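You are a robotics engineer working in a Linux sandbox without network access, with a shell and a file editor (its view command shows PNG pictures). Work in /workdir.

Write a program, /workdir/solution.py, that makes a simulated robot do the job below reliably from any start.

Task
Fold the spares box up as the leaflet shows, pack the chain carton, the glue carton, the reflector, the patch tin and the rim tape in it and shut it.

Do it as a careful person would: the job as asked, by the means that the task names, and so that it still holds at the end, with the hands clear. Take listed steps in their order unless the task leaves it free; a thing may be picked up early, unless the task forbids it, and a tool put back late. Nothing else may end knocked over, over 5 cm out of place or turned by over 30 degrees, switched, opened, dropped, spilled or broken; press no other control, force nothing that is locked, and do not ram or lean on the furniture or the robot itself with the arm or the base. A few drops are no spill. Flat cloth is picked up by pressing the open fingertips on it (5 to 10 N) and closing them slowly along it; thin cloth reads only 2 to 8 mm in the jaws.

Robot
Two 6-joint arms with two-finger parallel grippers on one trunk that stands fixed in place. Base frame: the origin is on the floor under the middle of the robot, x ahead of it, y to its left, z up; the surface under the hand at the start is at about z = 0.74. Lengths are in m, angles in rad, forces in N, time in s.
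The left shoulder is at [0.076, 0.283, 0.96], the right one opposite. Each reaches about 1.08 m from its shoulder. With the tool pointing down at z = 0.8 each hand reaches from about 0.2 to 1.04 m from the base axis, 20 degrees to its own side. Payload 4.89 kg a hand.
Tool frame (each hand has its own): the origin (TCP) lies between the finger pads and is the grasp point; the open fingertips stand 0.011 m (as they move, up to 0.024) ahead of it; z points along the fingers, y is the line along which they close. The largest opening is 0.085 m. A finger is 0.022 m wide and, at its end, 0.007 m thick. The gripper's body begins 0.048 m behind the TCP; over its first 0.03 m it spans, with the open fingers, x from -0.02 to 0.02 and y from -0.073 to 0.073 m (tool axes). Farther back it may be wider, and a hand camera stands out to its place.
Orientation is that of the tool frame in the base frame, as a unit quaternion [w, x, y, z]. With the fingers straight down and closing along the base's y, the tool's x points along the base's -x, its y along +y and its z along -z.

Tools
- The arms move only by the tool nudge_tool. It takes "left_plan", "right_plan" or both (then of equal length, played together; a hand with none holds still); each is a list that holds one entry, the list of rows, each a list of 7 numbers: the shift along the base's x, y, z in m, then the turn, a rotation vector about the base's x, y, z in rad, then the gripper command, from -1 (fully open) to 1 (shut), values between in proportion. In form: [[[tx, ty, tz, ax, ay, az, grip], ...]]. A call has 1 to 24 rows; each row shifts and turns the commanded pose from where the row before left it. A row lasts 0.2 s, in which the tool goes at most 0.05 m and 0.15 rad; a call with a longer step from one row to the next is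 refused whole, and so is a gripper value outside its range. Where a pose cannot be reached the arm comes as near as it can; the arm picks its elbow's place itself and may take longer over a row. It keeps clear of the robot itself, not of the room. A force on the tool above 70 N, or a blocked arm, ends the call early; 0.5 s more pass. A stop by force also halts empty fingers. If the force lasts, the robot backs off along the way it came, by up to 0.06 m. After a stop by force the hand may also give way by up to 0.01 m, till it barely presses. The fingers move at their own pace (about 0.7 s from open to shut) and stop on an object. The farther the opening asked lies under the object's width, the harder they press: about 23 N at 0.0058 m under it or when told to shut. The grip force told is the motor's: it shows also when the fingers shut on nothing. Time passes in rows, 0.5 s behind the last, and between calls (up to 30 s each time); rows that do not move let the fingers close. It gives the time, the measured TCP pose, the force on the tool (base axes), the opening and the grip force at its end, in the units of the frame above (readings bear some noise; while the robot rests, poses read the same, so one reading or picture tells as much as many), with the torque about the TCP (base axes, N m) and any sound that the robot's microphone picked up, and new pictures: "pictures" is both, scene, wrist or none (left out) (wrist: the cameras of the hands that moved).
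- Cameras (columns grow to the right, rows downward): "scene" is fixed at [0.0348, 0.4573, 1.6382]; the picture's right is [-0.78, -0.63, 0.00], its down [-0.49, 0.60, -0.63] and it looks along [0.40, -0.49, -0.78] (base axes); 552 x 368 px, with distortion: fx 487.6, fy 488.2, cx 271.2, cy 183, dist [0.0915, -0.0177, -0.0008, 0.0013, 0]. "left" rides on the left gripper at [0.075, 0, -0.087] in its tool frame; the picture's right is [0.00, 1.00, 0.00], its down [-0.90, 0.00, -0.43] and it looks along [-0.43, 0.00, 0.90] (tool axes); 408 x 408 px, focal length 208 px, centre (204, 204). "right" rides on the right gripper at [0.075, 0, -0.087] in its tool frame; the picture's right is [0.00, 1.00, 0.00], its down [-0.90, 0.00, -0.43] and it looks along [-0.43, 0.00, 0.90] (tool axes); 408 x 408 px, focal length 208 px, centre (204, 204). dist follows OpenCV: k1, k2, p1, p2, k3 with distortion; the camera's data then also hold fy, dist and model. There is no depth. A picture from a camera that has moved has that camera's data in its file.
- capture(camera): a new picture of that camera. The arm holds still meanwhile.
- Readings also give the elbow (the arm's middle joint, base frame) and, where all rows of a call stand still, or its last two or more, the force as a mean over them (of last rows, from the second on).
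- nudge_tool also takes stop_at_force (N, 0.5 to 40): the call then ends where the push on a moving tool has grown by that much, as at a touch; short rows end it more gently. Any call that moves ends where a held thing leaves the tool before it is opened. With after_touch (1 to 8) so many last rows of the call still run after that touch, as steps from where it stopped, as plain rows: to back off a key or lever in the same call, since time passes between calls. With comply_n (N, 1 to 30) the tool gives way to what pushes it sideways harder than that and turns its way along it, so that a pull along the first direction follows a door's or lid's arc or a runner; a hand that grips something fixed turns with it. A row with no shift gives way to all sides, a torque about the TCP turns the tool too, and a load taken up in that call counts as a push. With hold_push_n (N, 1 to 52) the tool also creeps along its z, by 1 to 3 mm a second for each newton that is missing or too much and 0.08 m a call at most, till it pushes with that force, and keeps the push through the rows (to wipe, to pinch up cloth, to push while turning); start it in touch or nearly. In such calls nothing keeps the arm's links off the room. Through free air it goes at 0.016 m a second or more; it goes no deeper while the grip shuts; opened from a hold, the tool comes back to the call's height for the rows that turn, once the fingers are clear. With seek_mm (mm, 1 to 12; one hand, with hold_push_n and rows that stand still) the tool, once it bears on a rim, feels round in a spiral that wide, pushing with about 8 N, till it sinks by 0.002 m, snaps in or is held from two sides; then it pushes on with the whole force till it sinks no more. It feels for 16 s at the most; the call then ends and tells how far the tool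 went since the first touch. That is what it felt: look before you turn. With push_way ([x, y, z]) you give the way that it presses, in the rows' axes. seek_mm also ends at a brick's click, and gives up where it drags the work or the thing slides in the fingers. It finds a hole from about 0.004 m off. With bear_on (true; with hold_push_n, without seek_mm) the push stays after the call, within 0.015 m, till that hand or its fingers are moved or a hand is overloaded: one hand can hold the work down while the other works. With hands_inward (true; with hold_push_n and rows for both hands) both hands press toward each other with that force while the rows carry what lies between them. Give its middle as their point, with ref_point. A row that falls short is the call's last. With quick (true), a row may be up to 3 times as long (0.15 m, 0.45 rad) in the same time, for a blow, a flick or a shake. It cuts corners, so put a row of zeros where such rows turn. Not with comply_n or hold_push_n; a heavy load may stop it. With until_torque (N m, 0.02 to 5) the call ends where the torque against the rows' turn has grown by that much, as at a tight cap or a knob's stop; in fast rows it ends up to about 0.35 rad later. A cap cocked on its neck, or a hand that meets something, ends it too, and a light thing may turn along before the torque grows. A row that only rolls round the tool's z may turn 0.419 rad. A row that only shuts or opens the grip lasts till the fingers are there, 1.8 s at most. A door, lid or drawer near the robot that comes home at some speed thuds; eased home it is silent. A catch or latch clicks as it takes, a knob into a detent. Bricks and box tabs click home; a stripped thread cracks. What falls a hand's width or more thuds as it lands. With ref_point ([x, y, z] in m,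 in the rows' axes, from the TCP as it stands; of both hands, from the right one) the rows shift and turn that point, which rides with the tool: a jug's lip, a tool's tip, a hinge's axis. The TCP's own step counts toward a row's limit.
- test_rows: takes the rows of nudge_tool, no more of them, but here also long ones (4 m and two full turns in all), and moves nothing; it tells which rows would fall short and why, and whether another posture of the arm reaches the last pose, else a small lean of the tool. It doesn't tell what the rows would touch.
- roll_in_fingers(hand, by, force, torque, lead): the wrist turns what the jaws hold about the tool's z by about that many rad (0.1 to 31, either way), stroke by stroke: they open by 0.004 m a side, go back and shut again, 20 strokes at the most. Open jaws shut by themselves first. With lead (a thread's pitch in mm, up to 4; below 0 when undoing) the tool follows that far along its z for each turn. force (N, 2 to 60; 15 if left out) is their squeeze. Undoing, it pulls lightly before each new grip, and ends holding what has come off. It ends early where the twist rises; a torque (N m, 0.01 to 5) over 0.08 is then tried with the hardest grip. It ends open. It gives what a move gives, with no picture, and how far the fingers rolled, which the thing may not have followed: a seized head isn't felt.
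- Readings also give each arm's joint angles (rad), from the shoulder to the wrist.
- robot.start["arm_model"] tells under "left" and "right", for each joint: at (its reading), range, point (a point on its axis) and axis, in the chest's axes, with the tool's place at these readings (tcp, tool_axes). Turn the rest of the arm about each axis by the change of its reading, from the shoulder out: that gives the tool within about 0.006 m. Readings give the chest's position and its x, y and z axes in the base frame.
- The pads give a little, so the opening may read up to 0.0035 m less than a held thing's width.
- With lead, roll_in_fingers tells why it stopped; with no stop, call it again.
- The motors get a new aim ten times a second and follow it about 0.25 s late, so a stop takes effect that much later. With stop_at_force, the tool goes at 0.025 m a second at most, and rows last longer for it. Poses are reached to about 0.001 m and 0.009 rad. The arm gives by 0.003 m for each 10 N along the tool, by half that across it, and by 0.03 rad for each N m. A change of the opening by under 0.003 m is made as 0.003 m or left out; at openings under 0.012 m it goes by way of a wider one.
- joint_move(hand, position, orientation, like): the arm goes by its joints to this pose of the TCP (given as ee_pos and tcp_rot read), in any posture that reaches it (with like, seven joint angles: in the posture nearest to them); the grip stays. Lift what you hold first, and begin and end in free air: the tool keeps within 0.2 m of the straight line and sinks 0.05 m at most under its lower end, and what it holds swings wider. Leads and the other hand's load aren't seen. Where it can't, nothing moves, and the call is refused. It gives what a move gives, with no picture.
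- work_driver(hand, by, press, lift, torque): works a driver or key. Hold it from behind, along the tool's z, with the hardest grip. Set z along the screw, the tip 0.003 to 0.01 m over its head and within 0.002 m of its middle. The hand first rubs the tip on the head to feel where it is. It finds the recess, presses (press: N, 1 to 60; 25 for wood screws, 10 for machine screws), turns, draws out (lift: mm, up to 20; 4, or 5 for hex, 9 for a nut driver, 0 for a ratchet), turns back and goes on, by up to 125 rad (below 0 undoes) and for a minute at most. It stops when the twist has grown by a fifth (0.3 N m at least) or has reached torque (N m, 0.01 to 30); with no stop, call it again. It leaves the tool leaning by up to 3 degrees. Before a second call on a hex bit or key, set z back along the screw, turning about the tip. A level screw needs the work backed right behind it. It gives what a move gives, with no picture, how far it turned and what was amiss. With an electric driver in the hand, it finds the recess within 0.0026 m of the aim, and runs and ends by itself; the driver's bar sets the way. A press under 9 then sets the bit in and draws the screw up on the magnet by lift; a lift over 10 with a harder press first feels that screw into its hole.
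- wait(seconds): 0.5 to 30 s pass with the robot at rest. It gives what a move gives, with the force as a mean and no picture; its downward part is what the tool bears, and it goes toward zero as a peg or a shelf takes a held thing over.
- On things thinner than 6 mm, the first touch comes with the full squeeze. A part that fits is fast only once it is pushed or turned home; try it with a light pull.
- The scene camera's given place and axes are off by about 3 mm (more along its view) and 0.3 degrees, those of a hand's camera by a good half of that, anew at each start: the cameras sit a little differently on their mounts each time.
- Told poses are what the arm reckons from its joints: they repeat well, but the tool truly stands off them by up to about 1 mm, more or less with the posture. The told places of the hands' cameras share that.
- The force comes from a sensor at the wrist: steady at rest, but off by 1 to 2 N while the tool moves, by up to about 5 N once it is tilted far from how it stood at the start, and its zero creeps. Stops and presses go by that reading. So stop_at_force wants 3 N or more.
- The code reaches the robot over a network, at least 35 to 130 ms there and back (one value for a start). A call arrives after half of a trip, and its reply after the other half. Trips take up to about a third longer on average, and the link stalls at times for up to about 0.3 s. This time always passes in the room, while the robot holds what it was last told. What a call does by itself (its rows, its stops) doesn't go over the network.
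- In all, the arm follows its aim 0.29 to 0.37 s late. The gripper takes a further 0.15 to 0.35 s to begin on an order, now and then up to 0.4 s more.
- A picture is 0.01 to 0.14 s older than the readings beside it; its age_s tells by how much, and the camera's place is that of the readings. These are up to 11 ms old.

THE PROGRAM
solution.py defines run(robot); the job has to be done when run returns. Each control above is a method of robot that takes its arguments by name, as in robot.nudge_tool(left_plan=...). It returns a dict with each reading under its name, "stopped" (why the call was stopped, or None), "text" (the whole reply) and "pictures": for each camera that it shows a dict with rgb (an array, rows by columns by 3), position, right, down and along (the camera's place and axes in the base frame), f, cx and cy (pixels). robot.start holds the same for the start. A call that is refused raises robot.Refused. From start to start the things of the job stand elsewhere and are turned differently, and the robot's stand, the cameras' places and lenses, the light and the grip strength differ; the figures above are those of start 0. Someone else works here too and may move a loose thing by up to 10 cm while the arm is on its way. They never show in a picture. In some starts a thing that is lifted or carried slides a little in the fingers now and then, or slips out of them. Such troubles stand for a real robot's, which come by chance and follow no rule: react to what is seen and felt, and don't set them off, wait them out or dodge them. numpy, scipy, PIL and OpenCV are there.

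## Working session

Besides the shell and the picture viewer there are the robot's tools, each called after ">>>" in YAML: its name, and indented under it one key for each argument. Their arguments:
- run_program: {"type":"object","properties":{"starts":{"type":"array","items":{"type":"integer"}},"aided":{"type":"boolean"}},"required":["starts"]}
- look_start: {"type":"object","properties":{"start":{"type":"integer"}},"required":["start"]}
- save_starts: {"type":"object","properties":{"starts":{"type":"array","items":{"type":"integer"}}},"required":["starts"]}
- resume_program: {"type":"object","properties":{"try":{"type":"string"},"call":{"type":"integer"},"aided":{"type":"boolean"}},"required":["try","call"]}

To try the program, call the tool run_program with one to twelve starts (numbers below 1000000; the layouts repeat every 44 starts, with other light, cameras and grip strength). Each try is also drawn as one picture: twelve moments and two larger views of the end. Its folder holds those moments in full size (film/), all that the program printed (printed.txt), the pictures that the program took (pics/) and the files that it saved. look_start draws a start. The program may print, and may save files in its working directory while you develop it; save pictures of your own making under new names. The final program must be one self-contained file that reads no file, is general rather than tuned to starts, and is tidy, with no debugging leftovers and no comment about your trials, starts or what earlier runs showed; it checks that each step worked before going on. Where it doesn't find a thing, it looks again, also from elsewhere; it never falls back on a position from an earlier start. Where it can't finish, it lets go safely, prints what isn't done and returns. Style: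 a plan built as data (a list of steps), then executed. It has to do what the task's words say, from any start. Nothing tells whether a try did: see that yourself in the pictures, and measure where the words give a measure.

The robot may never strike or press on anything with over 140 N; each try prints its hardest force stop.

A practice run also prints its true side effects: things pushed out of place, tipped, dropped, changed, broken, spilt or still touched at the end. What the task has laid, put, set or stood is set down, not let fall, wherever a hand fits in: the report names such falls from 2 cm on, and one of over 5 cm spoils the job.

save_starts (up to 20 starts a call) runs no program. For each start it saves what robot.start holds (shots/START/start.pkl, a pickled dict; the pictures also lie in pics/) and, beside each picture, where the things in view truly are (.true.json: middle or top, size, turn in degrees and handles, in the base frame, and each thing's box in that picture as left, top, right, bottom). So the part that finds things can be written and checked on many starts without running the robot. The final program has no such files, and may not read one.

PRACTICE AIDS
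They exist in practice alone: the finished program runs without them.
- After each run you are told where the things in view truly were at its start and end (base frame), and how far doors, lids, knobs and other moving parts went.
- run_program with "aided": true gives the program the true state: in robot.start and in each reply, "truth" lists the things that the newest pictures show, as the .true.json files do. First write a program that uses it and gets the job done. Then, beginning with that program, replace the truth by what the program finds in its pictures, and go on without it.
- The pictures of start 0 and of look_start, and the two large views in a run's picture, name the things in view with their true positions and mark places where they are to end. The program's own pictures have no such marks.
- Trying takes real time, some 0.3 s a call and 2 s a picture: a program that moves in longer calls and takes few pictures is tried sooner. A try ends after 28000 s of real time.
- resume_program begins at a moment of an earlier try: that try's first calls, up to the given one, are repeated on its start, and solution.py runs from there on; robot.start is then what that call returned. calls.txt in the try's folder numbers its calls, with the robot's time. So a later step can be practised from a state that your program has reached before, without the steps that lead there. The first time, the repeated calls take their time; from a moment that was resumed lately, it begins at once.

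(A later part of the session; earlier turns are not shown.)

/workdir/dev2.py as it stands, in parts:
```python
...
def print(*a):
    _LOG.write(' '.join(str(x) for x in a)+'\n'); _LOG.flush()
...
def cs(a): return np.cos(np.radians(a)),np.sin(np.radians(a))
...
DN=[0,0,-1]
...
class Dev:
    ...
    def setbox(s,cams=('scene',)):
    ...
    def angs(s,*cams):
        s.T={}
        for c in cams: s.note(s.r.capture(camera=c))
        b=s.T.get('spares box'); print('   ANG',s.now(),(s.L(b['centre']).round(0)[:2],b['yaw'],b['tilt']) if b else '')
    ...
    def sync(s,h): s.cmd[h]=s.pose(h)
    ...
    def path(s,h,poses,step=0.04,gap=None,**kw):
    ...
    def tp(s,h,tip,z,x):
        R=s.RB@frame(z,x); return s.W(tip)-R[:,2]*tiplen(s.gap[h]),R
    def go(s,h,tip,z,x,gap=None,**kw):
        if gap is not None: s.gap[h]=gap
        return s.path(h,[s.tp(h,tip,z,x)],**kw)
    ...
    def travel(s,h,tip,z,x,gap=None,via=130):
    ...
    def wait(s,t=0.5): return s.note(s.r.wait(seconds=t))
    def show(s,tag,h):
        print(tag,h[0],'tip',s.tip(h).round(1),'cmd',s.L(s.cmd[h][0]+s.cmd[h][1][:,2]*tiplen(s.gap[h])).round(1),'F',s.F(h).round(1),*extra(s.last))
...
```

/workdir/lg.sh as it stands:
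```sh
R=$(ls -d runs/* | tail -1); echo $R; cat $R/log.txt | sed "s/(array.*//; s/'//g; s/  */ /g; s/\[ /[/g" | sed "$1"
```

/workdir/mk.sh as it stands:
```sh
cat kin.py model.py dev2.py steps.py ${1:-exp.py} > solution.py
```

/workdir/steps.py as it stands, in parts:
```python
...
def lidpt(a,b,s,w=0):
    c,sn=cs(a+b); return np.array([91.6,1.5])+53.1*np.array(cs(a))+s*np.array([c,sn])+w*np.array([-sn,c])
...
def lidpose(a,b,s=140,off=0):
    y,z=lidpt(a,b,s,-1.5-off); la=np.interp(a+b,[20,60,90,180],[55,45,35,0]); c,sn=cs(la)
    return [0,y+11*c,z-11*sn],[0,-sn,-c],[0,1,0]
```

```bash
cd /workdir; cat dev2.py; cat steps.py; cat exp.py
```

```text
import re
_LOG=open('log.txt','w')
def print(*a):
    _LOG.write(' '.join(str(x) for x in a)+'\n'); _LOG.flush()
np.set_printoptions(precision=4,suppress=True,linewidth=200)
def quat(R):
    q=Rot.from_matrix(R).as_quat(); return [float(q[3]),float(q[0]),float(q[1]),float(q[2])]
def mat(q): return Rot.from_quat([q[1],q[2],q[3],q[0]]).as_matrix()
def rv(v): return Rot.from_rotvec(v).as_matrix()
def Rz(a): return rv([0,0,a])
def unit(v): v=np.array(v,float); return v/np.linalg.norm(v)
def frame(z,x):
    z=unit(z); x=np.array(x,float); x=unit(x-z*(x@z)); return np.array([x,np.cross(z,x),z]).T
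def cs(a): return np.cos(np.radians(a)),np.sin(np.radians(a))
def tiplen(gap): return np.interp(gap,[0,0.009,0.021,0.042,0.064,0.085],[0.0237,0.0246,0.0250,0.0234,0.0193,0.0128])
OTHER={'left':'right','right':'left'}
PIV={'left side':(-101.4,0),'right side':(101.4,0),'back wall':(0,91.5),'front wall':(0,-91.5)}
DN=[0,0,-1]
class Short(Exception): pass
class Dev:
    def __init__(s,robot,model=None):
        s.r=robot; s.last=robot.start; s.T={}; s.A={h:Arm(robot.start if 'arm_model' in robot.start else MODEL,h) for h in OTHER}
        s.cmd={}; s.gap={h:round(robot.start[h+'_finger_gap'],3) for h in OTHER}
        for h in OTHER: s.sync(h)
        s.note(robot.start)
    def note(s,r):
        if 'left_ee_pos' in r: s.last=r
        for t in r.get('truth',[]) or []: s.T[t['name'].replace('spares box ','')]=t
        return r
    def setbox(s,cams=('scene',)):
        s.T={}
        for c in cams: s.note(s.r.capture(camera=c))
        b=s.T['spares box']; c=np.array(b['centre'][:2]); yaw=np.radians(b['yaw'])
        pv=dict(PIV)
        if all(abs(s.T.get(n,{'now':0})['now'])<3 for n in('back wall','lid')): pv.update({'lid':(0,144.7),'lid flap':(0,317.9),'left lid wing':(-96.8,231.4),'right lid wing':(96.8,231.4)})
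        a=[(0,0)]+[pv[n] for n in pv if n in s.T]; w=[c]+[s.T[n]['pivot'][:2] for n in pv if n in s.T]
        a=np.array(a)/1000; w=np.array(w); a0=a-a.mean(0); w0=w-w.mean(0); z=((w0@[1,1j])*np.conj(a0@[1,1j])).sum()+0.003*np.exp(1j*yaw)
        s.RB=Rz(np.angle(z)); s.B=np.r_[w.mean(0)-s.RB[:2,:2]@a.mean(0),0.74]
        print('BOX',s.B[:2].round(4),round(np.degrees(np.angle(z)),1),'tilt',b['tilt'],s.now())
    def now(s): return {''.join(w[0] for w in n.split()):t['now'] for n,t in s.T.items() if 'now' in t and abs(t['now'])>1}
    def angs(s,*cams):
        s.T={}
        for c in cams: s.note(s.r.capture(camera=c))
        b=s.T.get('spares box'); print('   ANG',s.now(),(s.L(b['centre']).round(0)[:2],b['yaw'],b['tilt']) if b else '')
    def W(s,p): return s.B+s.RB@(np.array(p,float)/1000)
    def L(s,p): return s.RB.T@(np.array(p,float)-s.B)*1000
    def pose(s,h): return np.array(s.last[h+'_ee_pos']),mat(s.last[h+'_tcp_rot'])
    def q(s,h): return np.array(s.last[h+'_joint angles'])[Arm.J]
    def sync(s,h): s.cmd[h]=s.pose(h)
    def tip(s,h):
        p,R=s.pose(h); return s.L(p+R[:,2]*tiplen(s.gap[h]))
    def F(s,h): return s.RB.T@np.array(s.last[h+'_wrist_force'])
    def g(s,h): return float(np.clip(1-2*s.gap[h]/0.085,-1,1))
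    def rows(s,h,poses,step,turn=0.14):
        p,R=s.cmd[h]; out=[]
        for q,Q in poses:
            w=Rot.from_matrix(Q@R.T).as_rotvec(); d=q-p
            n=max(1,int(np.ceil(max(np.linalg.norm(d)/step,np.linalg.norm(w)/turn)-1e-9)))
            out+=[[*map(float,d/n),*map(float,w/n),s.g(h)]]*n; p,R=q,Q
        s.cmd[h]=(p,R); return out
    def path(s,h,poses,step=0.04,gap=None,**kw):
        if gap is not None: s.gap[h]=gap
        p0=s.cmd[h][0].copy(); rows=s.rows(h,poses,step)
        for i in range(0,len(rows),24):
            r=s.note(s.r.nudge_tool(**{h+'_plan':[rows[i:i+24]]},**kw))
            if 'out of reach' in r['text']: print('SHORT',extra(r)); raise Short()
            if r['stopped']:
                if kw.get('stop_at_force') is None: print('STOP',r['stopped'][:150])
                pm,Rm=s.pose(h); pts=[p0]+list(p0+np.cumsum(np.array(rows)[:,:3],0))
                m=re.search(r'row (\d+)',r['stopped']); k=min(i+int(m.group(1)),len(rows)) if m else len(rows)
                a,b=pts[k-1],pts[k]; u=(b-a)/(np.linalg.norm(b-a)+1e-12)
                s.cmd[h]=(a+u*((pm-a)@u),s.cmd[h][1] if np.abs(np.array(rows)[:,3:6]).sum()<1e-6 else Rm); break
        return r
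    def tp(s,h,tip,z,x):
        R=s.RB@frame(z,x); return s.W(tip)-R[:,2]*tiplen(s.gap[h]),R
    def go(s,h,tip,z,x,gap=None,**kw):
        if gap is not None: s.gap[h]=gap
        return s.path(h,[s.tp(h,tip,z,x)],**kw)
    def stroke(s,h,tips,z,x,**kw): return s.path(h,[s.tp(h,t,z,x) for t in tips],**kw)
    def solve(s,h,p,R):
        A=s.A[h]; b=np.arctan2(p[1]-A.pt[0][1],p[0]-A.pt[0][0])*A.ax[0][2]
        best=None
        for r in(-2,0,2):
            q=A.ik(p,R,[b,0.4,1.8,2.2,1.57,r],60)
            if q is not None and (best is None or abs(q[5])<abs(best[5])): best=q
        return best
    def travel(s,h,tip,z,x,gap=None,via=130):
        s.sync(h); p0,R0=s.cmd[h]; t0=s.tip(h); A=s.A[h]; q0=s.q(h)
        pe,Re=s.tp(h,tip,z,x); lift=max(0,via-t0[2])/1000; drop=max(0,via-tip[2])/1000
        a=p0+[0,0,lift]; b=pe+[0,0,drop]; qa=A.ik(a,R0,q0); qb=s.solve(h,b,Re)
        if qb is None: print('no ik'); raise Short()
        n=int(max(np.abs(qb-qa).max()/0.12,np.linalg.norm(b-a)/0.04))+1
        if lift>0: s.path(h,[(a,R0)])
        s.path(h,[(a+(b-a)*t,A.fk(qa+(qb-qa)*t)[1] if t<1 else Re) for t in np.linspace(0,1,n+1)[1:]],gap=gap)
        s.sync(h)
        s.go(h,tip,z,x); s.sync(h)
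    def park(s,h):
        sg=1 if h=='right' else -1
        s.travel(h,[60,sg*380,200],DN,[1,0,0],via=150)
    def wait(s,t=0.5): return s.note(s.r.wait(seconds=t))
    def show(s,tag,h):
        print(tag,h[0],'tip',s.tip(h).round(1),'cmd',s.L(s.cmd[h][0]+s.cmd[h][1][:,2]*tiplen(s.gap[h])).round(1),'F',s.F(h).round(1),*extra(s.last))
    def hold(d,h,P,z,x,N=35,side=(0,0),z0=0):
        d.travel(h,[P[0],P[1],z0+18],z,x,gap=0)
        d.go(h,[P[0],P[1],z0-5],z,x,step=0.002,stop_at_force=5)
        d.wait(); d.f0=d.F(h)
        d.note(d.r.nudge_tool(**{h+'_plan':[[[0,0,0,0,0,0,1]]*5]},hold_push_n=N,bear_on=True,push_way=[0,0,-1])); d.sync(h)
        d.brace(h,side,N)
    def brace(d,h,side,N=35):
        e=(d.F(h)-d.f0)[:2]+np.array(side); v=d.RB@np.r_[e/3200,0]
        d.note(d.r.nudge_tool(**{h+'_plan':[[[*v,0,0,0,1]]+[[0,0,0,0,0,0,1]]*3]},hold_push_n=N,bear_on=True,push_way=[0,0,-1])); d.sync(h); d.show('bear',h)
    def up(d,h,dz=100):
        d.sync(h); p,R=d.cmd[h]; d.path(h,[(p+[0,0,0.004],R),(p+[0,0,0.008],R),(p+[0,0,dz/1000],R)])
    def flift(d,h,H,out,L,pre=4.5,upto=40,cam=-1,bend=0):
        o=np.r_[out,0.]; xt=o*cam; zt=DN
        P=lambda r,z:np.r_[H,0]+o*(r+11)+[0,0,z]
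        d.travel(h,P(L+6,5),zt,xt,gap=0)
        r=d.go(h,P(L+6,-1.5),zt,xt,step=0.001,stop_at_force=3); z=d.tip(h)[2]+(0.4 if r['stopped'] else 0); d.sync(h)
        d.go(h,P(L-pre,z),zt,xt,step=0.002); d.show('edge',h); e=(d.tip(h)-np.r_[H,0])@o-11
        A=lambda a,r:P(e-L+r*cs(a)[0],z+r*cs(a)[1])
        d.stroke(h,[A(a,L-pre-bend*a/upto) for a in np.linspace(0,upto,20)],zt,xt); d.show('arc',h)
        d.go(h,A(upto,L+8),zt,xt,step=0.003)
        return e-L
def extra(r):
    return [l for l in r['text'].split('\n') if not l.startswith(('left_','right_','chest','time','left joints','right joints','stopped in'))]
def run(robot):
    import traceback
    try: main(robot,Dev(robot))
    except Exception: print(traceback.format_exc()[-600:])
def side(d,h,sg,Y,top=125):
    d.brace(OTHER[h],(sg*5,0))
    xt=[1,0,0]
    e=d.flift(h,[sg*101.4,Y],[sg,0],53.5,cam=sg)
    def C(a,r):
        c,s=cs(a); return [sg*(101.4+e+r*c+1.5*s+11),Y,1.5+r*s-1.5*c]
    P=lambda x,z:[sg*(x+e+11),Y,z]
    d.stroke(h,[P(160,20),P(158,2.5)],DN,xt)
    d.stroke(h,[P(151,3),P(149,10),P(143,19),P(135,26),P(125,31),P(103,35)],DN,xt,step=0.005)
    d.stroke(h,[C(a,40) for a in np.linspace(95,top,8)],DN,xt); d.wait(8); d.show('top',h); d.angs(h)
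    d.stroke(h,[C(a,40) for a in np.linspace(top,60,10)]+[C(60,70)],DN,xt); d.angs(h)
def ear(d,h,sg,sy,top=152,r=38,z=20):
    xt=[1,0,0]
    def C(a):
        c,s=cs(a); n=np.array([c,s])  # outer normal (out, along)
        lean=z/np.tan(np.radians(np.interp(a,[0,60,100,150],[85,85,72,65])))
        p=np.array([101.4+lean-r*s,88.3+r*c])+1.5*n+np.array([11*np.sign(c),11*np.sign(s)])*[min(1,abs(c)*3),min(1,abs(s)*3)]
        return [sg*p[0],sy*p[1],z]
    d.travel(h,[sg*142,sy*126,z],DN,xt,gap=0,via=90)
    d.stroke(h,[C(a) for a in np.linspace(0,90,12)],DN,xt,step=0.008); d.show('ear90',h); d.angs(h)
    d.stroke(h,[C(a) for a in np.linspace(95,top,10)],DN,xt,step=0.008); d.show('eartop',h); d.angs(h)
    p=C(top); d.stroke(h,[C(a) for a in np.linspace(top,110,5)]+[[sg*28,sy*75,z],[sg*28,sy*75,90]],DN,xt,step=0.01); d.angs(h)
def ear2(d,h,sg,sy,end=0.009,r=40,z=20,hold=1):
    xt=[0,sy,0]
    P=lambda x,y,zz=z:[sg*x,sy*y,zz]
    d.travel(h,P(134,126),DN,xt,gap=0,via=90)
    d.stroke(h,[P(120,126),P(108,128),P(96,128),P(86,126)],DN,xt,step=0.008)
    d.go(h,P(98,126),DN,xt,gap=0.030); d.go(h,P(110,126),DN,xt,gap=0.066); d.wait()
    def C(a):
        c,s=cs(a); return P(101.4-r*s+1.5*c+33,88.3+r*c+1.5*s+11)
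    d.stroke(h,[P(98,118),P(94,110)]+[C(a) for a in np.linspace(90,135,6)],DN,xt,step=0.008); d.show('ear135',h); d.angs(h)
    for g in(0.048,0.032,0.02,end):
        y=88.3-np.sqrt(r*r-min(g*1000-4.5,28)**2)+11
        d.go(h,P(103.5-g*500,y),DN,xt,gap=g,step=0.004)
    d.wait(hold); d.show('pinch',h); d.angs(h); print(d.last[h+'_finger_gap'])
    d.go(h,P(99,y),DN,xt,gap=0.03); d.go(h,P(102,y),DN,xt,gap=0.05);d.go(h,P(102,y,85),DN,xt); d.angs(h)
def press_edge(d,h,P,o,z,x,N):
    d.wait(); f0=d.F(h); e=3.
    for k in range(8):
        d.go(h,P+o*e,z,x,step=0.002); f=(d.F(h)-f0)@o
        if abs(f-N)<1.2: break
        e-=np.clip((N-f)/3.2,-2,2)
    print('edge',round(e,1),round(f,1),k); return e
def lean(a): return [0,np.sin(np.radians(a)),-np.cos(np.radians(a))]
def front_up(d,h,X=0):
    xt=[0,-1,0]; L=111.5; o=np.array([0,-1.,0])
    P=lambda r,z:np.array([X,-91.5-r-11,z])
    d.travel(h,P(L+7,5),DN,xt,gap=0)
    r=d.go(h,P(L+7,-1.5),DN,xt,step=0.001,stop_at_force=3); z=d.tip(h)[2]+(0.5 if r['stopped'] else 0); d.sync(h)
    d.go(h,P(L+7,z),DN,xt)
    e=press_edge(d,h,P(L,z),o,DN,xt,7.5)
    A=lambda a,r:P(e+r*cs(a)[0],z+r*cs(a)[1])
    d.stroke(h,[A(a,L) for a in np.linspace(0,30,16)],DN,xt); d.show('arc30',h); d.angs(h)
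    d.stroke(h,[A(a,L-(a-30)/10) for a in np.linspace(33,91,16)],DN,xt); d.show('arc90',h); d.angs(h)
    d.stroke(h,[A(a,L-8) for a in np.linspace(85,30,10)],DN,xt); d.angs(h)
def edge(a,b,l=52):
    k=np.array([-91.5,1.5])+53*np.array([-cs(a)[0],cs(a)[1]])+6.7*np.array([-cs(a+b/2)[0],cs(a+b/2)[1]])
    return k+l*np.array([-cs(a+b)[0],cs(a+b)[1]])
def buckle(d,h,a0,X=0):
    xt=[0,-1,0]
    def pose(a,b,la,pre):
        y,z=edge(a,b); return d.tp(h,np.array([X,y,z])+np.array(lean(la))*pre,lean(la),xt)
    y,z=edge(a0,0,72); d.travel(h,[X,y,z],lean(40),xt,via=60)
    d.path(h,[pose(a0,0,40,-3)]); d.path(h,[pose(a0,0,40,2)],step=0.002); d.show('on',h); d.angs(h)
    for seq in [[(a0+5,0,38,2),(a0+10,0,35,2),(a0+15,0,32,2),(a0+20,0,30,2.5)],[(66,10,28,3),(64,20,26,3),(62,30,25,3)],[(61,45,24,2),(60,60,22,2)],[(60,75,20,1),(62,90,20,1)],[(68,95,15,1),(75,100,10,1)],[(80,105,10,1),(83,115,10,1)]]:
        d.path(h,[pose(*s) for s in seq],step=0.004); d.show(str(seq[-1]),h); d.angs(h)
    d.path(h,[pose(*s) for s in [(70,100,15,0),(55,80,20,0),(45,50,25,-10)]],step=0.008); d.angs(h)
def catch(d,h,H,out,L,xt,N=13):
    o=np.r_[out,0.]
    P=lambda r,z:np.r_[H,0]+o*(r+11)+[0,0,z]
    d.travel(h,P(L+7,5),DN,xt,gap=0)
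    r=d.go(h,P(L+7,-2),DN,xt,step=0.001,stop_at_force=4); z=d.tip(h)[2]+0.1; d.sync(h)
    d.go(h,P(L+7,z),DN,xt)
    e=press_edge(d,h,P(L,z),o,DN,xt,N)
    return e,z
def face(a,b,r):
    c,s=cs(a+b); return edge(a,b,r)+1.5*np.array([-s,-c])
def curl(d,h,X=0):
    xt=[0,-1,0]
    e,z=catch(d,h,[X,-91.5],[0,-1],111.5,xt)
    T=lambda y,zz:[X,y-11,zz]
    def E(a,b,pre): 
        y,zz=edge(a,b); return T(y+pre,zz-1.5+z)
    d.stroke(h,[E(0.3*t,0.4*t,-e) for t in range(1,10)],DN,xt); d.show('8mm',h); d.angs(h)
    d.stroke(h,[E(np.interp(b,[4,15,55],[3,6,6]),b,np.interp(b,[4,30],[-e,2])) for b in np.linspace(6,50,16)],DN,xt); d.show('b50',h); d.angs(h)
    d.stroke(h,[T(*face(3,90,36))],DN,xt,step=0.003); d.show('b90',h); d.angs(h)
    for seq in [[(a,92) for a in range(6,31,3)],[(a,92) for a in range(35,61,5)],[(65,93),(70,94),(75,95)],[(80,96),(84,98),(87,100)],[(87,110),(87,120),(87,130)]]:
        d.stroke(h,[T(*face(a,b,36)) for a,b in seq],DN,xt,step=0.004); d.show(str(seq[-1]),h); d.angs(h)
    d.stroke(h,[T(*face(a,b,36)) for a,b in [(85,110),(75,95),(60,80),(45,60),(35,50)]],DN,xt,step=0.008); d.angs(h)
def curl(d,h,X=0):
    xt=[0,-1,0]; L=111.5
    e,z=catch(d,h,[X,-91.5],[0,-1],L,xt)
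    T=lambda y,zz:[X,y-11,zz]
    A=lambda a,r:T(-91.5-r*cs(a)[0],z+r*cs(a)[1])
    d.stroke(h,[A(a,L+e*np.interp(a,[4,20],[1,0.7])) for a in list(np.linspace(0.5,4,8))+list(np.linspace(5.5,28,16))],DN,xt); d.show('lift',h); d.angs(h)
    d.stroke(h,[A(a,L+e*0.5) for a in (24,20,16)]+[A(15,L+8),T(-211,2)],DN,xt,step=0.01); d.angs(h)
    for seq in [[(-203,2),(-200,5),(-197,12),(-191,21)],[(-180,31),(-165,41)],[(-146,48)]]:
        d.stroke(h,[T(*p) for p in seq],DN,xt,step=0.003); d.show(str(seq[-1]),h); d.angs(h)
    r=33
    for seq in [[(12,90)]+[(a,92) for a in range(15,31,3)],[(a,92) for a in range(35,61,5)],[(65,93),(70,94),(75,95)],[(80,96),(84,100)],[(84,110),(84,120),(84,130)]]:
        d.stroke(h,[T(*face(a,b,r)) for a,b in seq],DN,xt,step=0.004); d.show(str(seq[-1]),h); d.angs(h)
    d.stroke(h,[T(*face(a,b,r)) for a,b in [(82,110),(75,95),(60,80),(45,60),(35,50)]],DN,xt,step=0.008); d.angs(h)
def crease(d,h,H,out,L,xt,N=17,upto=36,L0=None):
    o=np.r_[out,0.]
    e,z=catch(d,h,H,out,L,xt,N)
    A=lambda a,r:np.r_[H,0]+o*(11+e+r*cs(a)[0])+[0,0,z+r*cs(a)[1]]
    d.stroke(h,[A(a,L) for a in np.linspace(1,upto*2/3,24)],DN,xt); d.show('lift',h); d.angs(h)
    d.stroke(h,[A(a,L) for a in np.linspace(upto*2/3+1.5,upto,8)],DN,xt); d.show('lift',h); d.angs(h)
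    d.stroke(h,[A(upto,L+6),A(upto-15,L+12),A(2,L+13)],DN,xt,step=0.01); d.angs(h)
def curl(d,h,X=0):
    xt=[0,-1,0]
    T=lambda y,zz:[X,y-11,zz]
    crease(d,h,[X,-148],[0,-1],55,xt)
    for seq in [[(-203,2),(-201,6),(-197,14),(-191,22)],[(-182,30),(-170,36)],[(-160,39),(-150,41)]]:
        d.stroke(h,[T(*p) for p in seq],DN,xt,step=0.003); d.show(str(seq[-1]),h); d.angs(h)
    r=33
    for seq in [[(a,88+a/4) for a in range(6,31,3)],[(a,88+a/4) for a in range(35,61,5)],[(a,88+a/4) for a in range(65,76,5)]]:
        d.stroke(h,[T(*face(a,b,r)) for a,b in seq],DN,xt,step=0.004); d.show(str(seq[-1]),h); d.angs(h)
    d.stroke(h,[T(*face(a,b,r)) for a,b in [(60,85),(45,65),(30,50),(22,40)]],DN,xt,step=0.008); d.angs(h)
def side(d,h,sg,Y,top=158,hold=8):
    d.brace(OTHER[h],(sg*5,0))
    xt=[1,0,0]
    crease(d,h,[sg*101.4,Y],[sg,0],53.5,xt,N=16,upto=42)
    def C(a,r):
        c,s=cs(a); return [sg*(101.4+r*c+1.5*s+11),Y,1.5+r*s-1.5*c]
    P=lambda x,z:[sg*(x+11),Y,z]
    d.stroke(h,[P(153,2),P(151,4),P(149,10),P(143,19),P(135,27),P(125,33),P(103,39)],DN,xt,step=0.005)
    d.stroke(h,[C(a,40) for a in np.linspace(95,top,14)],DN,xt); d.wait(hold); d.show('top',h); d.angs(h)
    d.stroke(h,[C(a,40) for a in np.linspace(top,70,10)]+[C(70,70)],DN,xt); d.angs(h)
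def ear2(d,h,sg,sy,end=0.016,r=40,z=20,hold=1):
    xt=[0,sy,0]
    P=lambda x,y,zz=z:[sg*x,sy*y,zz]
    d.travel(h,P(144,118),DN,xt,gap=0,via=90)
    d.stroke(h,[P(120,122),P(108,127),P(96,128),P(86,126)],DN,xt,step=0.008)
    d.go(h,P(98,126),DN,xt,gap=0.030); d.go(h,P(110,126),DN,xt,gap=0.060); d.wait()
    def C(a):
        c,s=cs(a); return P(101.4-r*s+1.5*c+30,88.3+r*c+1.5*s+11)
    d.stroke(h,[P(96,118),P(92,110)]+[C(a) for a in np.linspace(90,135,6)],DN,xt,step=0.008); d.show('ear135',h); d.angs(h)
    for g in(0.044,0.030,end):
        y=88.3-np.sqrt(r*r-min(g*1000-4.5,28)**2)+11
        d.go(h,P(103.5-g*500,y),DN,xt,gap=g,step=0.004)
    d.wait(hold); d.show('pinch',h); d.angs(h); print(d.last[h+'_finger_gap'])
    for g in(0.028,0.04): d.go(h,P(104-g*500,y),DN,xt,gap=g,step=0.003)
    d.go(h,P(84,y,85),DN,xt,step=0.01); d.angs(h)
def ear3(d,h,sg,sy,top=160,rho=46,z=9.5,hold=1):
    xt=[1,0,0]
    def pose(a,zz=z,R=13.5):
        c,s=cs(a); n=np.array([sg*c,sy*s,0]); t=np.array([-sg*s,sy*c,0])
        la=np.interp(a,[-60,0,45,90,135,165],[15,15,24,18,22,12]); cl,sl=cs(la)
        return np.array([sg*101.4,sy*88.3,zz])+rho*t+(R+1.5)*n,-(sl*n+[0,0,cl]),xt
    d.travel(h,*pose(-65),gap=0,via=90)
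    for lo,hi in((-55,45),(50,95),(100,top)):
        d.path(h,[d.tp(h,*pose(a)) for a in np.linspace(lo,hi,int((hi-lo)/6)+1)],step=0.008)
        if hi==top: d.wait(hold)
        d.show(hi,h); d.angs(h)
    d.path(h,[d.tp(h,*pose(a)) for a in np.linspace(top,125,5)]+[d.tp(h,*pose(125,zz)) for zz in(15,30,50,75)],step=0.01); d.angs(h)
def jaws(d,h,O,la,gap,X=0):
    d.gap[h]=gap/1000; c,s=cs(la)
    return d.tp(h,[X,O[0]+gap/2*c,O[1]+gap/2*s],[0,s,-c],[1,0,0])
def tuck(d,h):
    def J(O,la,gap,**k): return d.path(h,[jaws(d,h,O,la,gap)],**k)
    def log(t): d.show(t,h); print(d.last[h+'_finger_gap']); d.angs(h,OTHER[h])
    c,s=cs(50); O=np.array([-152,24]); p=O+42.5*np.array([c,s])+50*np.array([-s,c])
    d.travel(h,[0,*p],[0,s,-c],[1,0,0],gap=0.085,via=140)
    J(O,50,85,step=0.02); log('in')
    W=lambda a:(-91.5-45*cs(a)[0]-1.5*cs(a)[1],1.5+45*cs(a)[1]-1.5*cs(a)[0])
    d.path(h,[jaws(d,h,W(a),50+(a-35)*10/53,85) for a in np.linspace(35,88,10)],step=0.008); log('up')
    for g in(72,58,46): J(W(88),60,g,step=0.004)
    log('closed')
    d.path(h,[jaws(d,h,W(88),la,46) for la in(50,40,30)]); log('30')
    d.path(h,[jaws(d,h,W(88),la,42) for la in(20,10,0)]); log('0')
    for g,z in((35,32),(27,24),(19,19),(13,17)): J((-93.5,z),0,g,step=0.004); log(g)
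    d.gap[h]=0; d.go(h,[0,-88.2,17],DN,[1,0,0]); d.wait(); log('shut')
    d.go(h,[0,-88.2,11],DN,[1,0,0],step=0.001); log('down')
    d.go(h,[0,-88.2,15],DN,[1,0,0],gap=0.025); d.go(h,[0,-88.2,100],DN,[1,0,0]); log('end')
def tuck(d,h,X=60):
    def J(O,la,gap,**k): return d.path(h,[jaws(d,h,O,la,gap,X)],**k)
    def log(t): d.show(t,h); print(d.last[h+'_finger_gap']); d.angs(h,OTHER[h])
    c,s=cs(50); O=np.array([-152,24]); p=O+42.5*np.array([c,s])+50*np.array([-s,c])
    d.travel(h,[X,*p],[0,s,-c],[1,0,0],gap=0.085,via=140)
    J(O,50,85,step=0.02)
    W=lambda a:(-91.5-45*cs(a)[0]-1.5*cs(a)[1],1.5+45*cs(a)[1]-1.5*cs(a)[0])
    d.path(h,[jaws(d,h,W(a),50+(a-35)*10/53,85,X) for a in np.linspace(35,88,10)],step=0.008)
    for g in(66,46): J(W(88),60,g,step=0.004)
    d.path(h,[jaws(d,h,W(88),la,44,X) for la in(50,40,30,20,10,0)]); log('0')
    for g,z in((33,36),(23,27),(13,22)): J((-93.5,z),0,g,step=0.004); log(g)
    d.go(h,[X,-88.4,21],DN,[1,0,0],gap=0.005); d.wait(); log('shut')
    o=OTHER[h]; d.up(o,90); z=[np.tan(np.radians(25)),0,-1]
    d.travel(o,[-70,-84,75],z,[0,1,0],via=90)
    for zz in(60,56,53,50,47,44):
        d.go(o,[-70,-84,zz],z,[0,1,0],step=0.002); d.show(zz,o); d.angs(h,o); print(d.F(h).round(1))
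    d.go(h,[X,-88.2,21],DN,[1,0,0],gap=0.025); log('open'); d.go(o,[-70,-84,45],z,[0,1,0]); log('open')
    d.up(o,60); d.go(h,[X,-88.2,100],DN,[1,0,0]); log('end')
def fold(d,h,H,out,L,xt,top,hold=3,r=None):
    o=np.r_[out,0.]; H=np.r_[H,0.]; r=r or L-13
    d.brace(OTHER[h],np.array(out)*5)
    crease(d,h,H[:2],out,L,xt,N=18,upto=44)
    P=lambda x,z:H+o*(x+11)+[0,0,z]
    def C(a,r): c,s=cs(a); return P(r*c+1.5*s,1.5+r*s-1.5*c)
    d.stroke(h,[P(L*cs(a)[0]+1.5*cs(a)[1],max(2,L*cs(a)[1]-13)) for a in np.linspace(14,90,12)],DN,xt,step=0.005)
    d.stroke(h,[C(a,r) for a in np.linspace(95,top,14)],DN,xt); d.wait(hold); d.show('top',h); d.angs(h)
    d.stroke(h,[C(a,r) for a in np.linspace(top,75,10)]+[C(70,r+8),C(70,70)],DN,xt); d.angs(h)
def lidpt(a,b,s,w=0):
    c,sn=cs(a+b); return np.array([91.6,1.5])+53.1*np.array(cs(a))+s*np.array([c,sn])+w*np.array([-sn,c])
def lid_up(d,h):
    def pose(a,w):
        y,z=lidpt(a,0,173.2-w*0.1,w); c,s=cs(a+5); return [0,y,z],[0,s,-c],[1,0,0]
    d.travel(h,*pose(0,22),gap=0.03,via=90)
    d.go(h,*pose(0,22),gap=0); d.wait(); print(d.last[h+'_finger_gap'])
    d.path(h,[d.tp(h,*pose(a,22)) for a in np.linspace(2,42,14)],step=0.012); d.show('lift',h); d.angs(h,'left')
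    d.path(h,[d.tp(h,*pose(a,22)) for a in np.linspace(38,20,5)],step=0.02)
    d.go(h,*pose(20,22),gap=0.03); d.wait(); d.go(h,*pose(20,75)); d.angs(h,'left')
def lidpose(a,b,s=140,off=0):
    y,z=lidpt(a,b,s,-1.5-off); la=np.interp(a+b,[20,60,90,180],[55,45,35,0]); c,sn=cs(la)
    return [0,y+11*c,z-11*sn],[0,-sn,-c],[0,1,0]
def main(robot,d):
    d.setbox(('scene','left','right'))
    d.travel('right',[60,380,200],DN,[1,0,0],via=150,gap=0)
    d.hold('left',[0,200],[0,0.8,-1],[0,1,0])
    for sg in(1,-1): fold(d,'right',[sg*96.8,262],[sg,0],46,[1,0,0],152)
    fold(d,'right',[0,317.9],[0,1],44.8,[0,1,0],170,hold=5)
    d.travel('right',[60,380,200],DN,[1,0,0],via=150)
    d.up('left'); d.hold('left',[0,30],[0,0.8,-1],[0,1,0])
    d.setbox(('scene','left','right'))
    lid_up(d,'right')
```

```bash
cd /workdir; cat kin.py plan_dev.py vis.py; ls runs | tail -8; ls runs/029_start31; ls runs/029_start31/film | head -20
```

```text
import numpy as np
from scipy.spatial.transform import Rotation as Rot
def _rot(a,t):
    K=np.array([[0,-a[2],a[1]],[a[2],0,-a[0]],[-a[1],a[0],0]])
    return np.eye(3)+np.sin(t)*K+(1-np.cos(t))*K@K
def line(a,b,r,n):
    a,b=np.array(a,float),np.array(b,float)
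    return [[*(a+(b-a)*t),r] for t in np.linspace(0,1,n)]
def hand_spheres(gap):
    g=gap/2; s=[]
    tip=0.0237-0.011*(gap/0.085)**2
    for e in(-1,1):
        for x in(-0.005,0.005): s+=line([x,e*(g+0.005),tip-0.006],[x,e*(g+0.006),tip-0.034],0.0065,4)
        s+=line([0,e*(g+0.017),tip-0.048],[0,e*(0.052+g*0.25),-0.068-g*0.3],0.018,4)
    s+=line([0,0,-0.085],[0,0,-0.142],0.043,3)
    s+=[[0.08,0,-0.1,0.028],[0.05,0,-0.115,0.015]]+line([-0.042,0,-0.095],[-0.042,0,-0.13],0.024,2)
    return np.array(s)
class Arm:
    J=[0,1,3,4,5,6]
    def __init__(s,start,hand):
        m=start['arm_model'][hand]; c=np.array(start['chest position'])
        s.q0=np.array(m['at'])[s.J]; s.lim=np.array(m['range'])[s.J]
        s.pt=np.array(m['point'])[s.J]+c; s.ax=np.array(m['axis'])[s.J]; s.ax/=np.linalg.norm(s.ax,axis=1)[:,None]
        s.p0=np.array(m['tcp'])+c; u,_,v=np.linalg.svd(np.array(m['tool_axes']).T); s.R0=u@v
        p=s.pt; n=p[0]-p[1]; n/=np.linalg.norm(n); lat=lambda a,b:a+n*((b-a)@n)
        z=np.array([0,0,1.])
        s.links=[line(p[0]-z*0.15,p[0],0.065,3)+line(p[0],p[1],0.065,3),
                 line(p[1],lat(p[2],p[1]),0.058,8),
                 line(lat(p[2],p[1]),p[2],0.06,3)+line(p[2],p[3],0.043,9),
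                 line(p[3]+n*0.02,p[4],0.043,4),
                 line(p[4]-(p[5]-p[4])*0.2,p[4]+(s.p0-p[4])@s.ax[4]*s.ax[4],0.043,4)]
        w=p[4]+(s.p0-p[4])@s.ax[4]*s.ax[4]
        s.links[4]+=line(w+(w-p[5])*0.2,p[5],0.043,4)
        s.links=[np.array(l) for l in s.links]
    def chain(s,q):
        R=np.eye(3); t=np.zeros(3); out=[]
        for i in range(6):
            Q=_rot(s.ax[i],q[i]-s.q0[i]); t=t+R@(s.pt[i]-Q@s.pt[i]); R=R@Q; out.append((R,t))
        return out
    def fk(s,q):
        R,t=s.chain(q)[-1]; return R@s.p0+t,R@s.R0
    def ik(s,p,R,q,it=40):
        q=np.array(q,float)
        for _ in range(it):
            ch=s.chain(q); pe=ch[-1][0]@s.p0+ch[-1][1]; Re=ch[-1][0]@s.R0
            e=np.r_[p-pe,0.3*Rot.from_matrix(R@Re.T).as_rotvec()]
            if np.linalg.norm(e)<2e-4: return q
            J=np.zeros((6,6))
            for i,(Ri,ti) in enumerate(ch):
                a=Ri@s.ax[i]; J[:3,i]=np.cross(a,pe-Ri@s.pt[i]-ti); J[3:,i]=0.3*a
            dq=np.linalg.solve(J.T@J+1e-4*np.eye(6),J.T@e); m=np.abs(dq).max()
            q=np.clip(q+dq*min(1,0.4/m),s.lim[:,0],s.lim[:,1])
        return None
    def spheres(s,q,gap=0.0):
        ch=s.chain(q); out=[]
        for (R,t),l in zip(ch,s.links): out.append(np.c_[l[:,:3]@R.T+t,l[:,3]])
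        p,R=ch[-1][0]@s.p0+ch[-1][1],ch[-1][0]@s.R0; h=hand_spheres(gap)
        out.append(np.c_[h[:,:3]@R.T+p,h[:,3]])
        return out
def clear(a,b):
    a=np.vstack(a); b=np.vstack(b)
    return (np.linalg.norm(a[:,None,:3]-b[None,:,:3],axis=2)-a[:,None,3]-b[None,:,3]).min()
from kin import *; from vis import *
exec(open('dev.py').read().split('class Dev')[0].replace('def print','def _p').replace("open('log.txt','w')","None"))
class P:
    def __init__(s,i,B=None,yaw=None):
        S=start(i); s.A={h:Arm(S,h) for h in('left','right')}; t=truth(i)['spares box']
        s.B=np.array((B or t['centre'][:2])+[0.74]); s.RB=Rz(np.radians(t['yaw'] if yaw is None else yaw))
    def tp(s,tip,z,x):
        R=s.RB@frame(z,x); return s.B+s.RB@np.array(tip)/1000-R[:,2]*0.024,R
    def q(s,h,c):
        A=s.A[h]; p,R=s.tp(*c[:3]); p0,R0=A.fk(A.q0); q=A.q0
        w=Rot.from_matrix(R@R0.T).as_rotvec()
        for t in (0.33,0.66,1):
            q=A.ik(p0+(p-p0)*t,rv(w*t)@R0,q)
            if q is None: return None
        return q
    def cl(s,l,r):
        ql=s.q('left',l); qr=s.q('right',r)
        if ql is None or qr is None: return -999 if ql is None else -888
        return int(1000*clear(s.A['left'].spheres(ql,l[3] if len(l)>3 else 0),s.A['right'].spheres(qr,r[3] if len(r)>3 else 0)))
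import numpy as np, cv2, pickle, json
def project(cam,P):
    P=np.asarray(P,float); d=P-np.array(cam['position'])
    x=d@np.array(cam['right']); y=d@np.array(cam['down']); z=d@np.array(cam['along'])
    zz=np.where(z>1e-3,z,np.nan); x=x/zz; y=y/zz
    if cam.get('dist') is not None:
        k1,k2,p1,p2,k3=cam['dist']; r2=x*x+y*y; r2=np.where(r2>1.2,np.nan,r2); g=1+r2*(k1+r2*(k2+r2*k3))
        x,y=x*g+2*p1*x*y+p2*(r2+2*x*x),y*g+p1*(r2+2*y*y)+2*p2*x*y
    return np.stack([cam['cx']+cam['f']*x,cam['cy']+cam.get('fy',cam['f'])*y],-1)
def ortho(cam,origin,ex,ey,nx,ny):
    i,j=np.meshgrid(np.arange(nx),np.arange(ny))
    P=np.array(origin)+i[...,None]*np.array(ex)+j[...,None]*np.array(ey)
    uv=np.nan_to_num(project(cam,P)-0.5,nan=-10).astype(np.float32)
    return cv2.remap(np.asarray(cam['rgb']),uv[...,0],uv[...,1],cv2.INTER_LINEAR)
def start(i): return pickle.load(open(f'/workdir/shots/{i}/start.pkl','rb'))
def truth(i):
    T={}
    for c in ['scene','left','right']:
        for t in json.load(open(f'/workdir/shots/{i}/pics/000_{c}.true.json'))['things']: T[t['name']]=t
    return T
def loadpic(f):
    from PIL import Image
    c=json.load(open(f.replace('.png','.json'))); c['rgb']=np.array(Image.open(f).convert('RGB')); return c
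022_start31
023_start31
024_start31
025_start31
026_start31
027_start31
028_start31
029_start31
calls.txt
film
film.png
log.txt
pics
printed.txt
solution.py
00_271s.png
01_287s.png
02_302s.png
03_326s.png
04_345s.png
05_368s.png
06_388s.png
07_414s.png
08_436s.png
09_487s.png
10_502s.png
11_522s.png
```

View /workdir/start0/pics/000_scene.png

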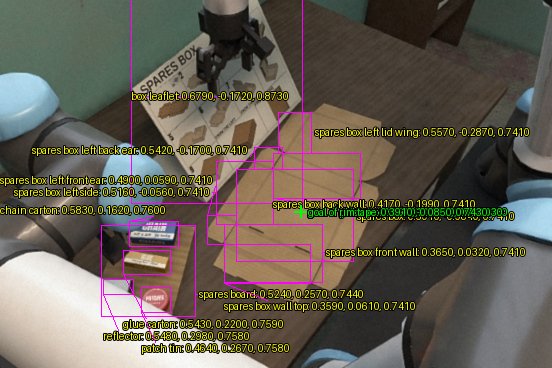

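View /workdir/runs/029_start31/film.png

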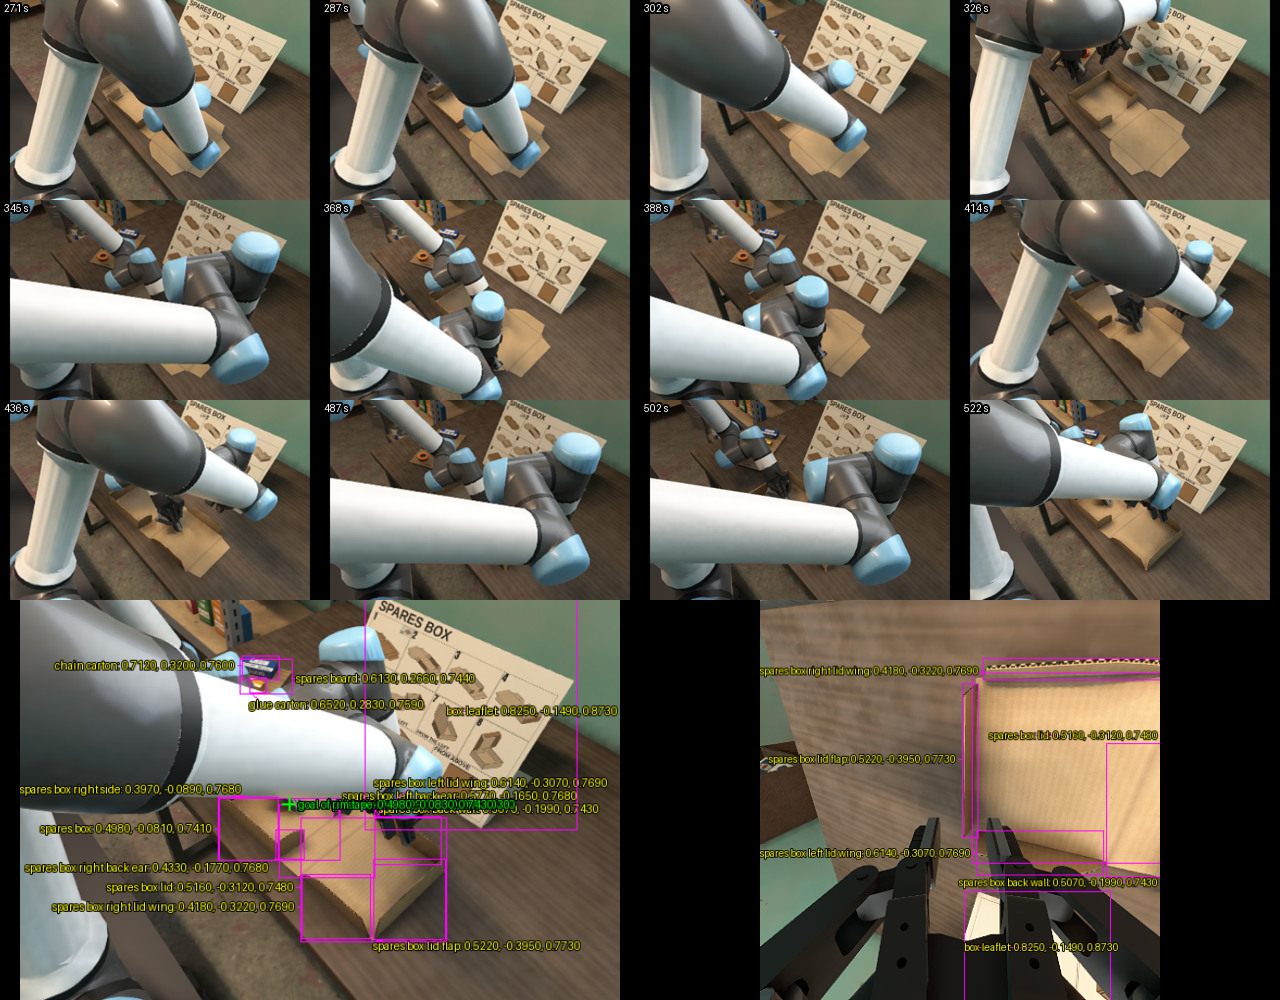

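```bash
cd /workdir; sh lg.sh | tail -42; ls pics | head; ls tmp
```

```text
runs/029_start31
BOX [0.499 -0.0826] -175.7 tilt 0 {wt: 86.3, lfe: 89.6, iw: 92.9, fw: 89.5, ls: 89.0, rs: 89.0, lbe: 87.3, rbe: 85.1}
bear l tip [0.2 200.2 8.6] cmd [0.2 200.2 8.6] F [4.3 -1.9 35.9]
bear l tip [0.2 200.2 8.6] cmd [0.2 200.2 8.6] F [-2.8 -0.7 34.6]
edge -8.4 18.6 7
lift r tip [145.6 263.2 22.2] cmd [139.5 262. 22.8] F [15.7 0.1 2.9]
 ANG {rlw: 29.2, rbe: 85.1, lbe: 87.3, rs: 89.0, ls: 89.0, iw: 93.0} 
lift r tip [137.2 263.4 33.3] cmd [132.5 262. 32.3] F [13.6 0.6 6.9]
 ANG {rlw: 47.4, rbe: 85.1, lbe: 87.3, rs: 89.0, ls: 89.0, iw: 93.0} 
 ANG {rlw: 19.7, rbe: 85.1, lbe: 87.3, rs: 89.0, ls: 89.0, iw: 93.0} 
top r tip [79.4 262.7 19.2] cmd [79.4 262. 18.3] F [2.7 -0.8 3.3]
 ANG {rlw: 149.0, rbe: 85.1, lbe: 87.3, rs: 89.0, ls: 89.0, iw: 93.0} 
 ANG {rlw: 85.5, rbe: 85.1, lbe: 87.3, rs: 89.0, ls: 89.0, iw: 93.0} 
bear l tip [-0.5 199.8 8.6] cmd [-0.5 199.8 8.6] F [4.2 -1.8 35.4]
edge -7.4 17.2 7
lift r tip [-145.4 263.2 24.6] cmd [-140.5 262. 22.5] F [-14.2 3.9 2.4]
 ANG {llw: 33.2, rlw: 85.4, rbe: 85.1, lbe: 87.3, rs: 89.0, ls: 89.0} 
lift r tip [-136.2 262.2 34.3] cmd [-133.5 262. 32. ] F [-9.9 3.1 2.9]
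 ANG {llw: 51.3, rlw: 85.4, rbe: 85.1, lbe: 87.3, rs: 89.0, ls: 89.0} 
 ANG {llw: 22.3, rlw: 85.4, rbe: 85.1, lbe: 87.3, rs: 89.0, ls: 89.0} 
top r tip [-79. 261.3 19.2] cmd [-79.4 262. 18.3] F [-3.4 -0. 1.8]
 ANG {llw: 150.5, rlw: 85.4, rbe: 85.1, lbe: 87.2, rs: 89.0, ls: 89.0, iw: 93.1} 
 ANG {llw: 86.3, rlw: 85.4, rbe: 85.1, lbe: 87.2, rs: 89.0, ls: 89.0} 
bear l tip [0.9 199.6 8.6] cmd [0.9 199.6 8.6] F [2.1 -3.7 34.9]
edge -7.8 18.1 6
lift r tip [-0.3 366. 23.7] cmd [0. 360.2 22. ] F [2.2 15.5 3.5]
 ANG {lf: 31.9, rlw: 85.4, llw: 86.3, rbe: 85.0, lbe: 87.2, rs: 89.0, ls: 89.0, iw: 93.2} 
lift r tip [-0.4 358. 33.5] cmd [-0. 353.3 31.2] F [2. 12. 5.8]
 ANG {lf: 48.1, rlw: 85.4, llw: 86.3, rbe: 85.0, lbe: 87.2, rs: 89.0, ls: 89.0, iw: 93.2} 
 ANG {lf: 20.2, rlw: 85.4, llw: 86.3, rbe: 85.0, lbe: 87.2, rs: 89.0, ls: 89.0, iw: 93.2} 
top r tip [-1.3 297.8 9.9] cmd [-0. 297.8 8.5] F [0.3 0.2 3.1]
 ANG {lf: 166.3, rlw: 85.4, llw: 86.3, rbe: 85.0, lbe: 87.2, rs: 89.0, ls: 89.0, iw: 93.2} 
 ANG {lf: 97.9, rlw: 85.4, llw: 86.3, rbe: 85.0, lbe: 87.2, rs: 89.0, ls: 89.0, iw: 93.2} 
bear l tip [-0.1 30.1 8.8] cmd [-0.1 30.1 8.8] F [1.3 -0.4 33.5]
BOX [0.4981 -0.0812] -175.7 tilt 0 {iw: 93.3, lbe: 87.2, ls: 89.0, rs: 89.0, rbe: 85.0, fw: 89.5, wt: 85.9, lf: 97.9, llw: 86.3, rlw: 85.4}
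0.0029
lift r tip [0.3 243.3 167. ] cmd [0. 243.4 167.8] F [-0.2 -0.3 1.3]
 ANG {lf: 91.9, l: 11.8, bw: 32.8, iw: 93.3, lbe: 87.2, ls: 89.0, rs: 89.0, rbe: 85.0, wt: 85.9, llw: 86.3, rlw: 85.4} 
 ANG {iw: 93.3, lbe: 87.2, ls: 89.0, rs: 89.0, rbe: 85.0, bw: 4.4, wt: 85.9, lf: 93.9, l: -2.6, rlw: 85.4, llw: 86.3} 
c1.py
c2.py
m.png
m2.png
stitch.npy
```

```bash
cd /workdir
cat >> steps.py <<'E'
def lid_up(d,h,a0=4,top=48):
    def pose(a,w):
        y,z=lidpt(a,0,173.2-w*0.1,w); c,s=cs(a+5); return [0,y,z],[0,s,-c],[1,0,0]
    d.travel(h,*pose(a0,22),gap=0.03,via=90)
    d.go(h,*pose(a0,22),gap=0); d.wait(); print(d.last[h+'_finger_gap'])
    d.path(h,[d.tp(h,*pose(a,22)) for a in np.linspace(a0+2,top,14)],step=0.012); d.show('lift',h); d.angs(h,'left')
    d.go(h,*pose(top,22),gap=0.085); d.wait(); d.go(h,*pose(top,90)); d.angs(h,'left')
E
cat > exp.py <<'E'
def main(robot,d):
    d.setbox(('scene','left','right'))
    lid_up(d,'right',a0=2)
    h='right'
    d.travel(h,[0,400,260],DN,[0,1,0],via=230,gap=0)
    d.go(h,[0,380,60],[0,-1,-0.7],[0,1,0]); d.sync(h)
    d.go(h,*lidpose(12,0,140,5)); d.angs(h,'left','scene')
    for lo,hi in((15,45),(48,70),(73,90)):
        d.path(h,[d.tp(h,*lidpose(a*0.88,a*0.12)) for a in np.linspace(lo,hi,10)],step=0.012); d.show(hi,h); d.angs(h,'left','scene')
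    d.path(h,[d.tp(h,*lidpose(a,b)) for a,b in((83,12),(86,13),(88,15),(90,17))],step=0.012); d.show(107,h); d.angs(h,'left','scene')
    d.path(h,[d.tp(h,*lidpose(a,b)) for a,b in((80,12),(70,8),(60,4),(50,0),(42,0))],step=0.02); d.angs(h,'left','scene')
E
sh mk.sh
```

```text
(no output)
```

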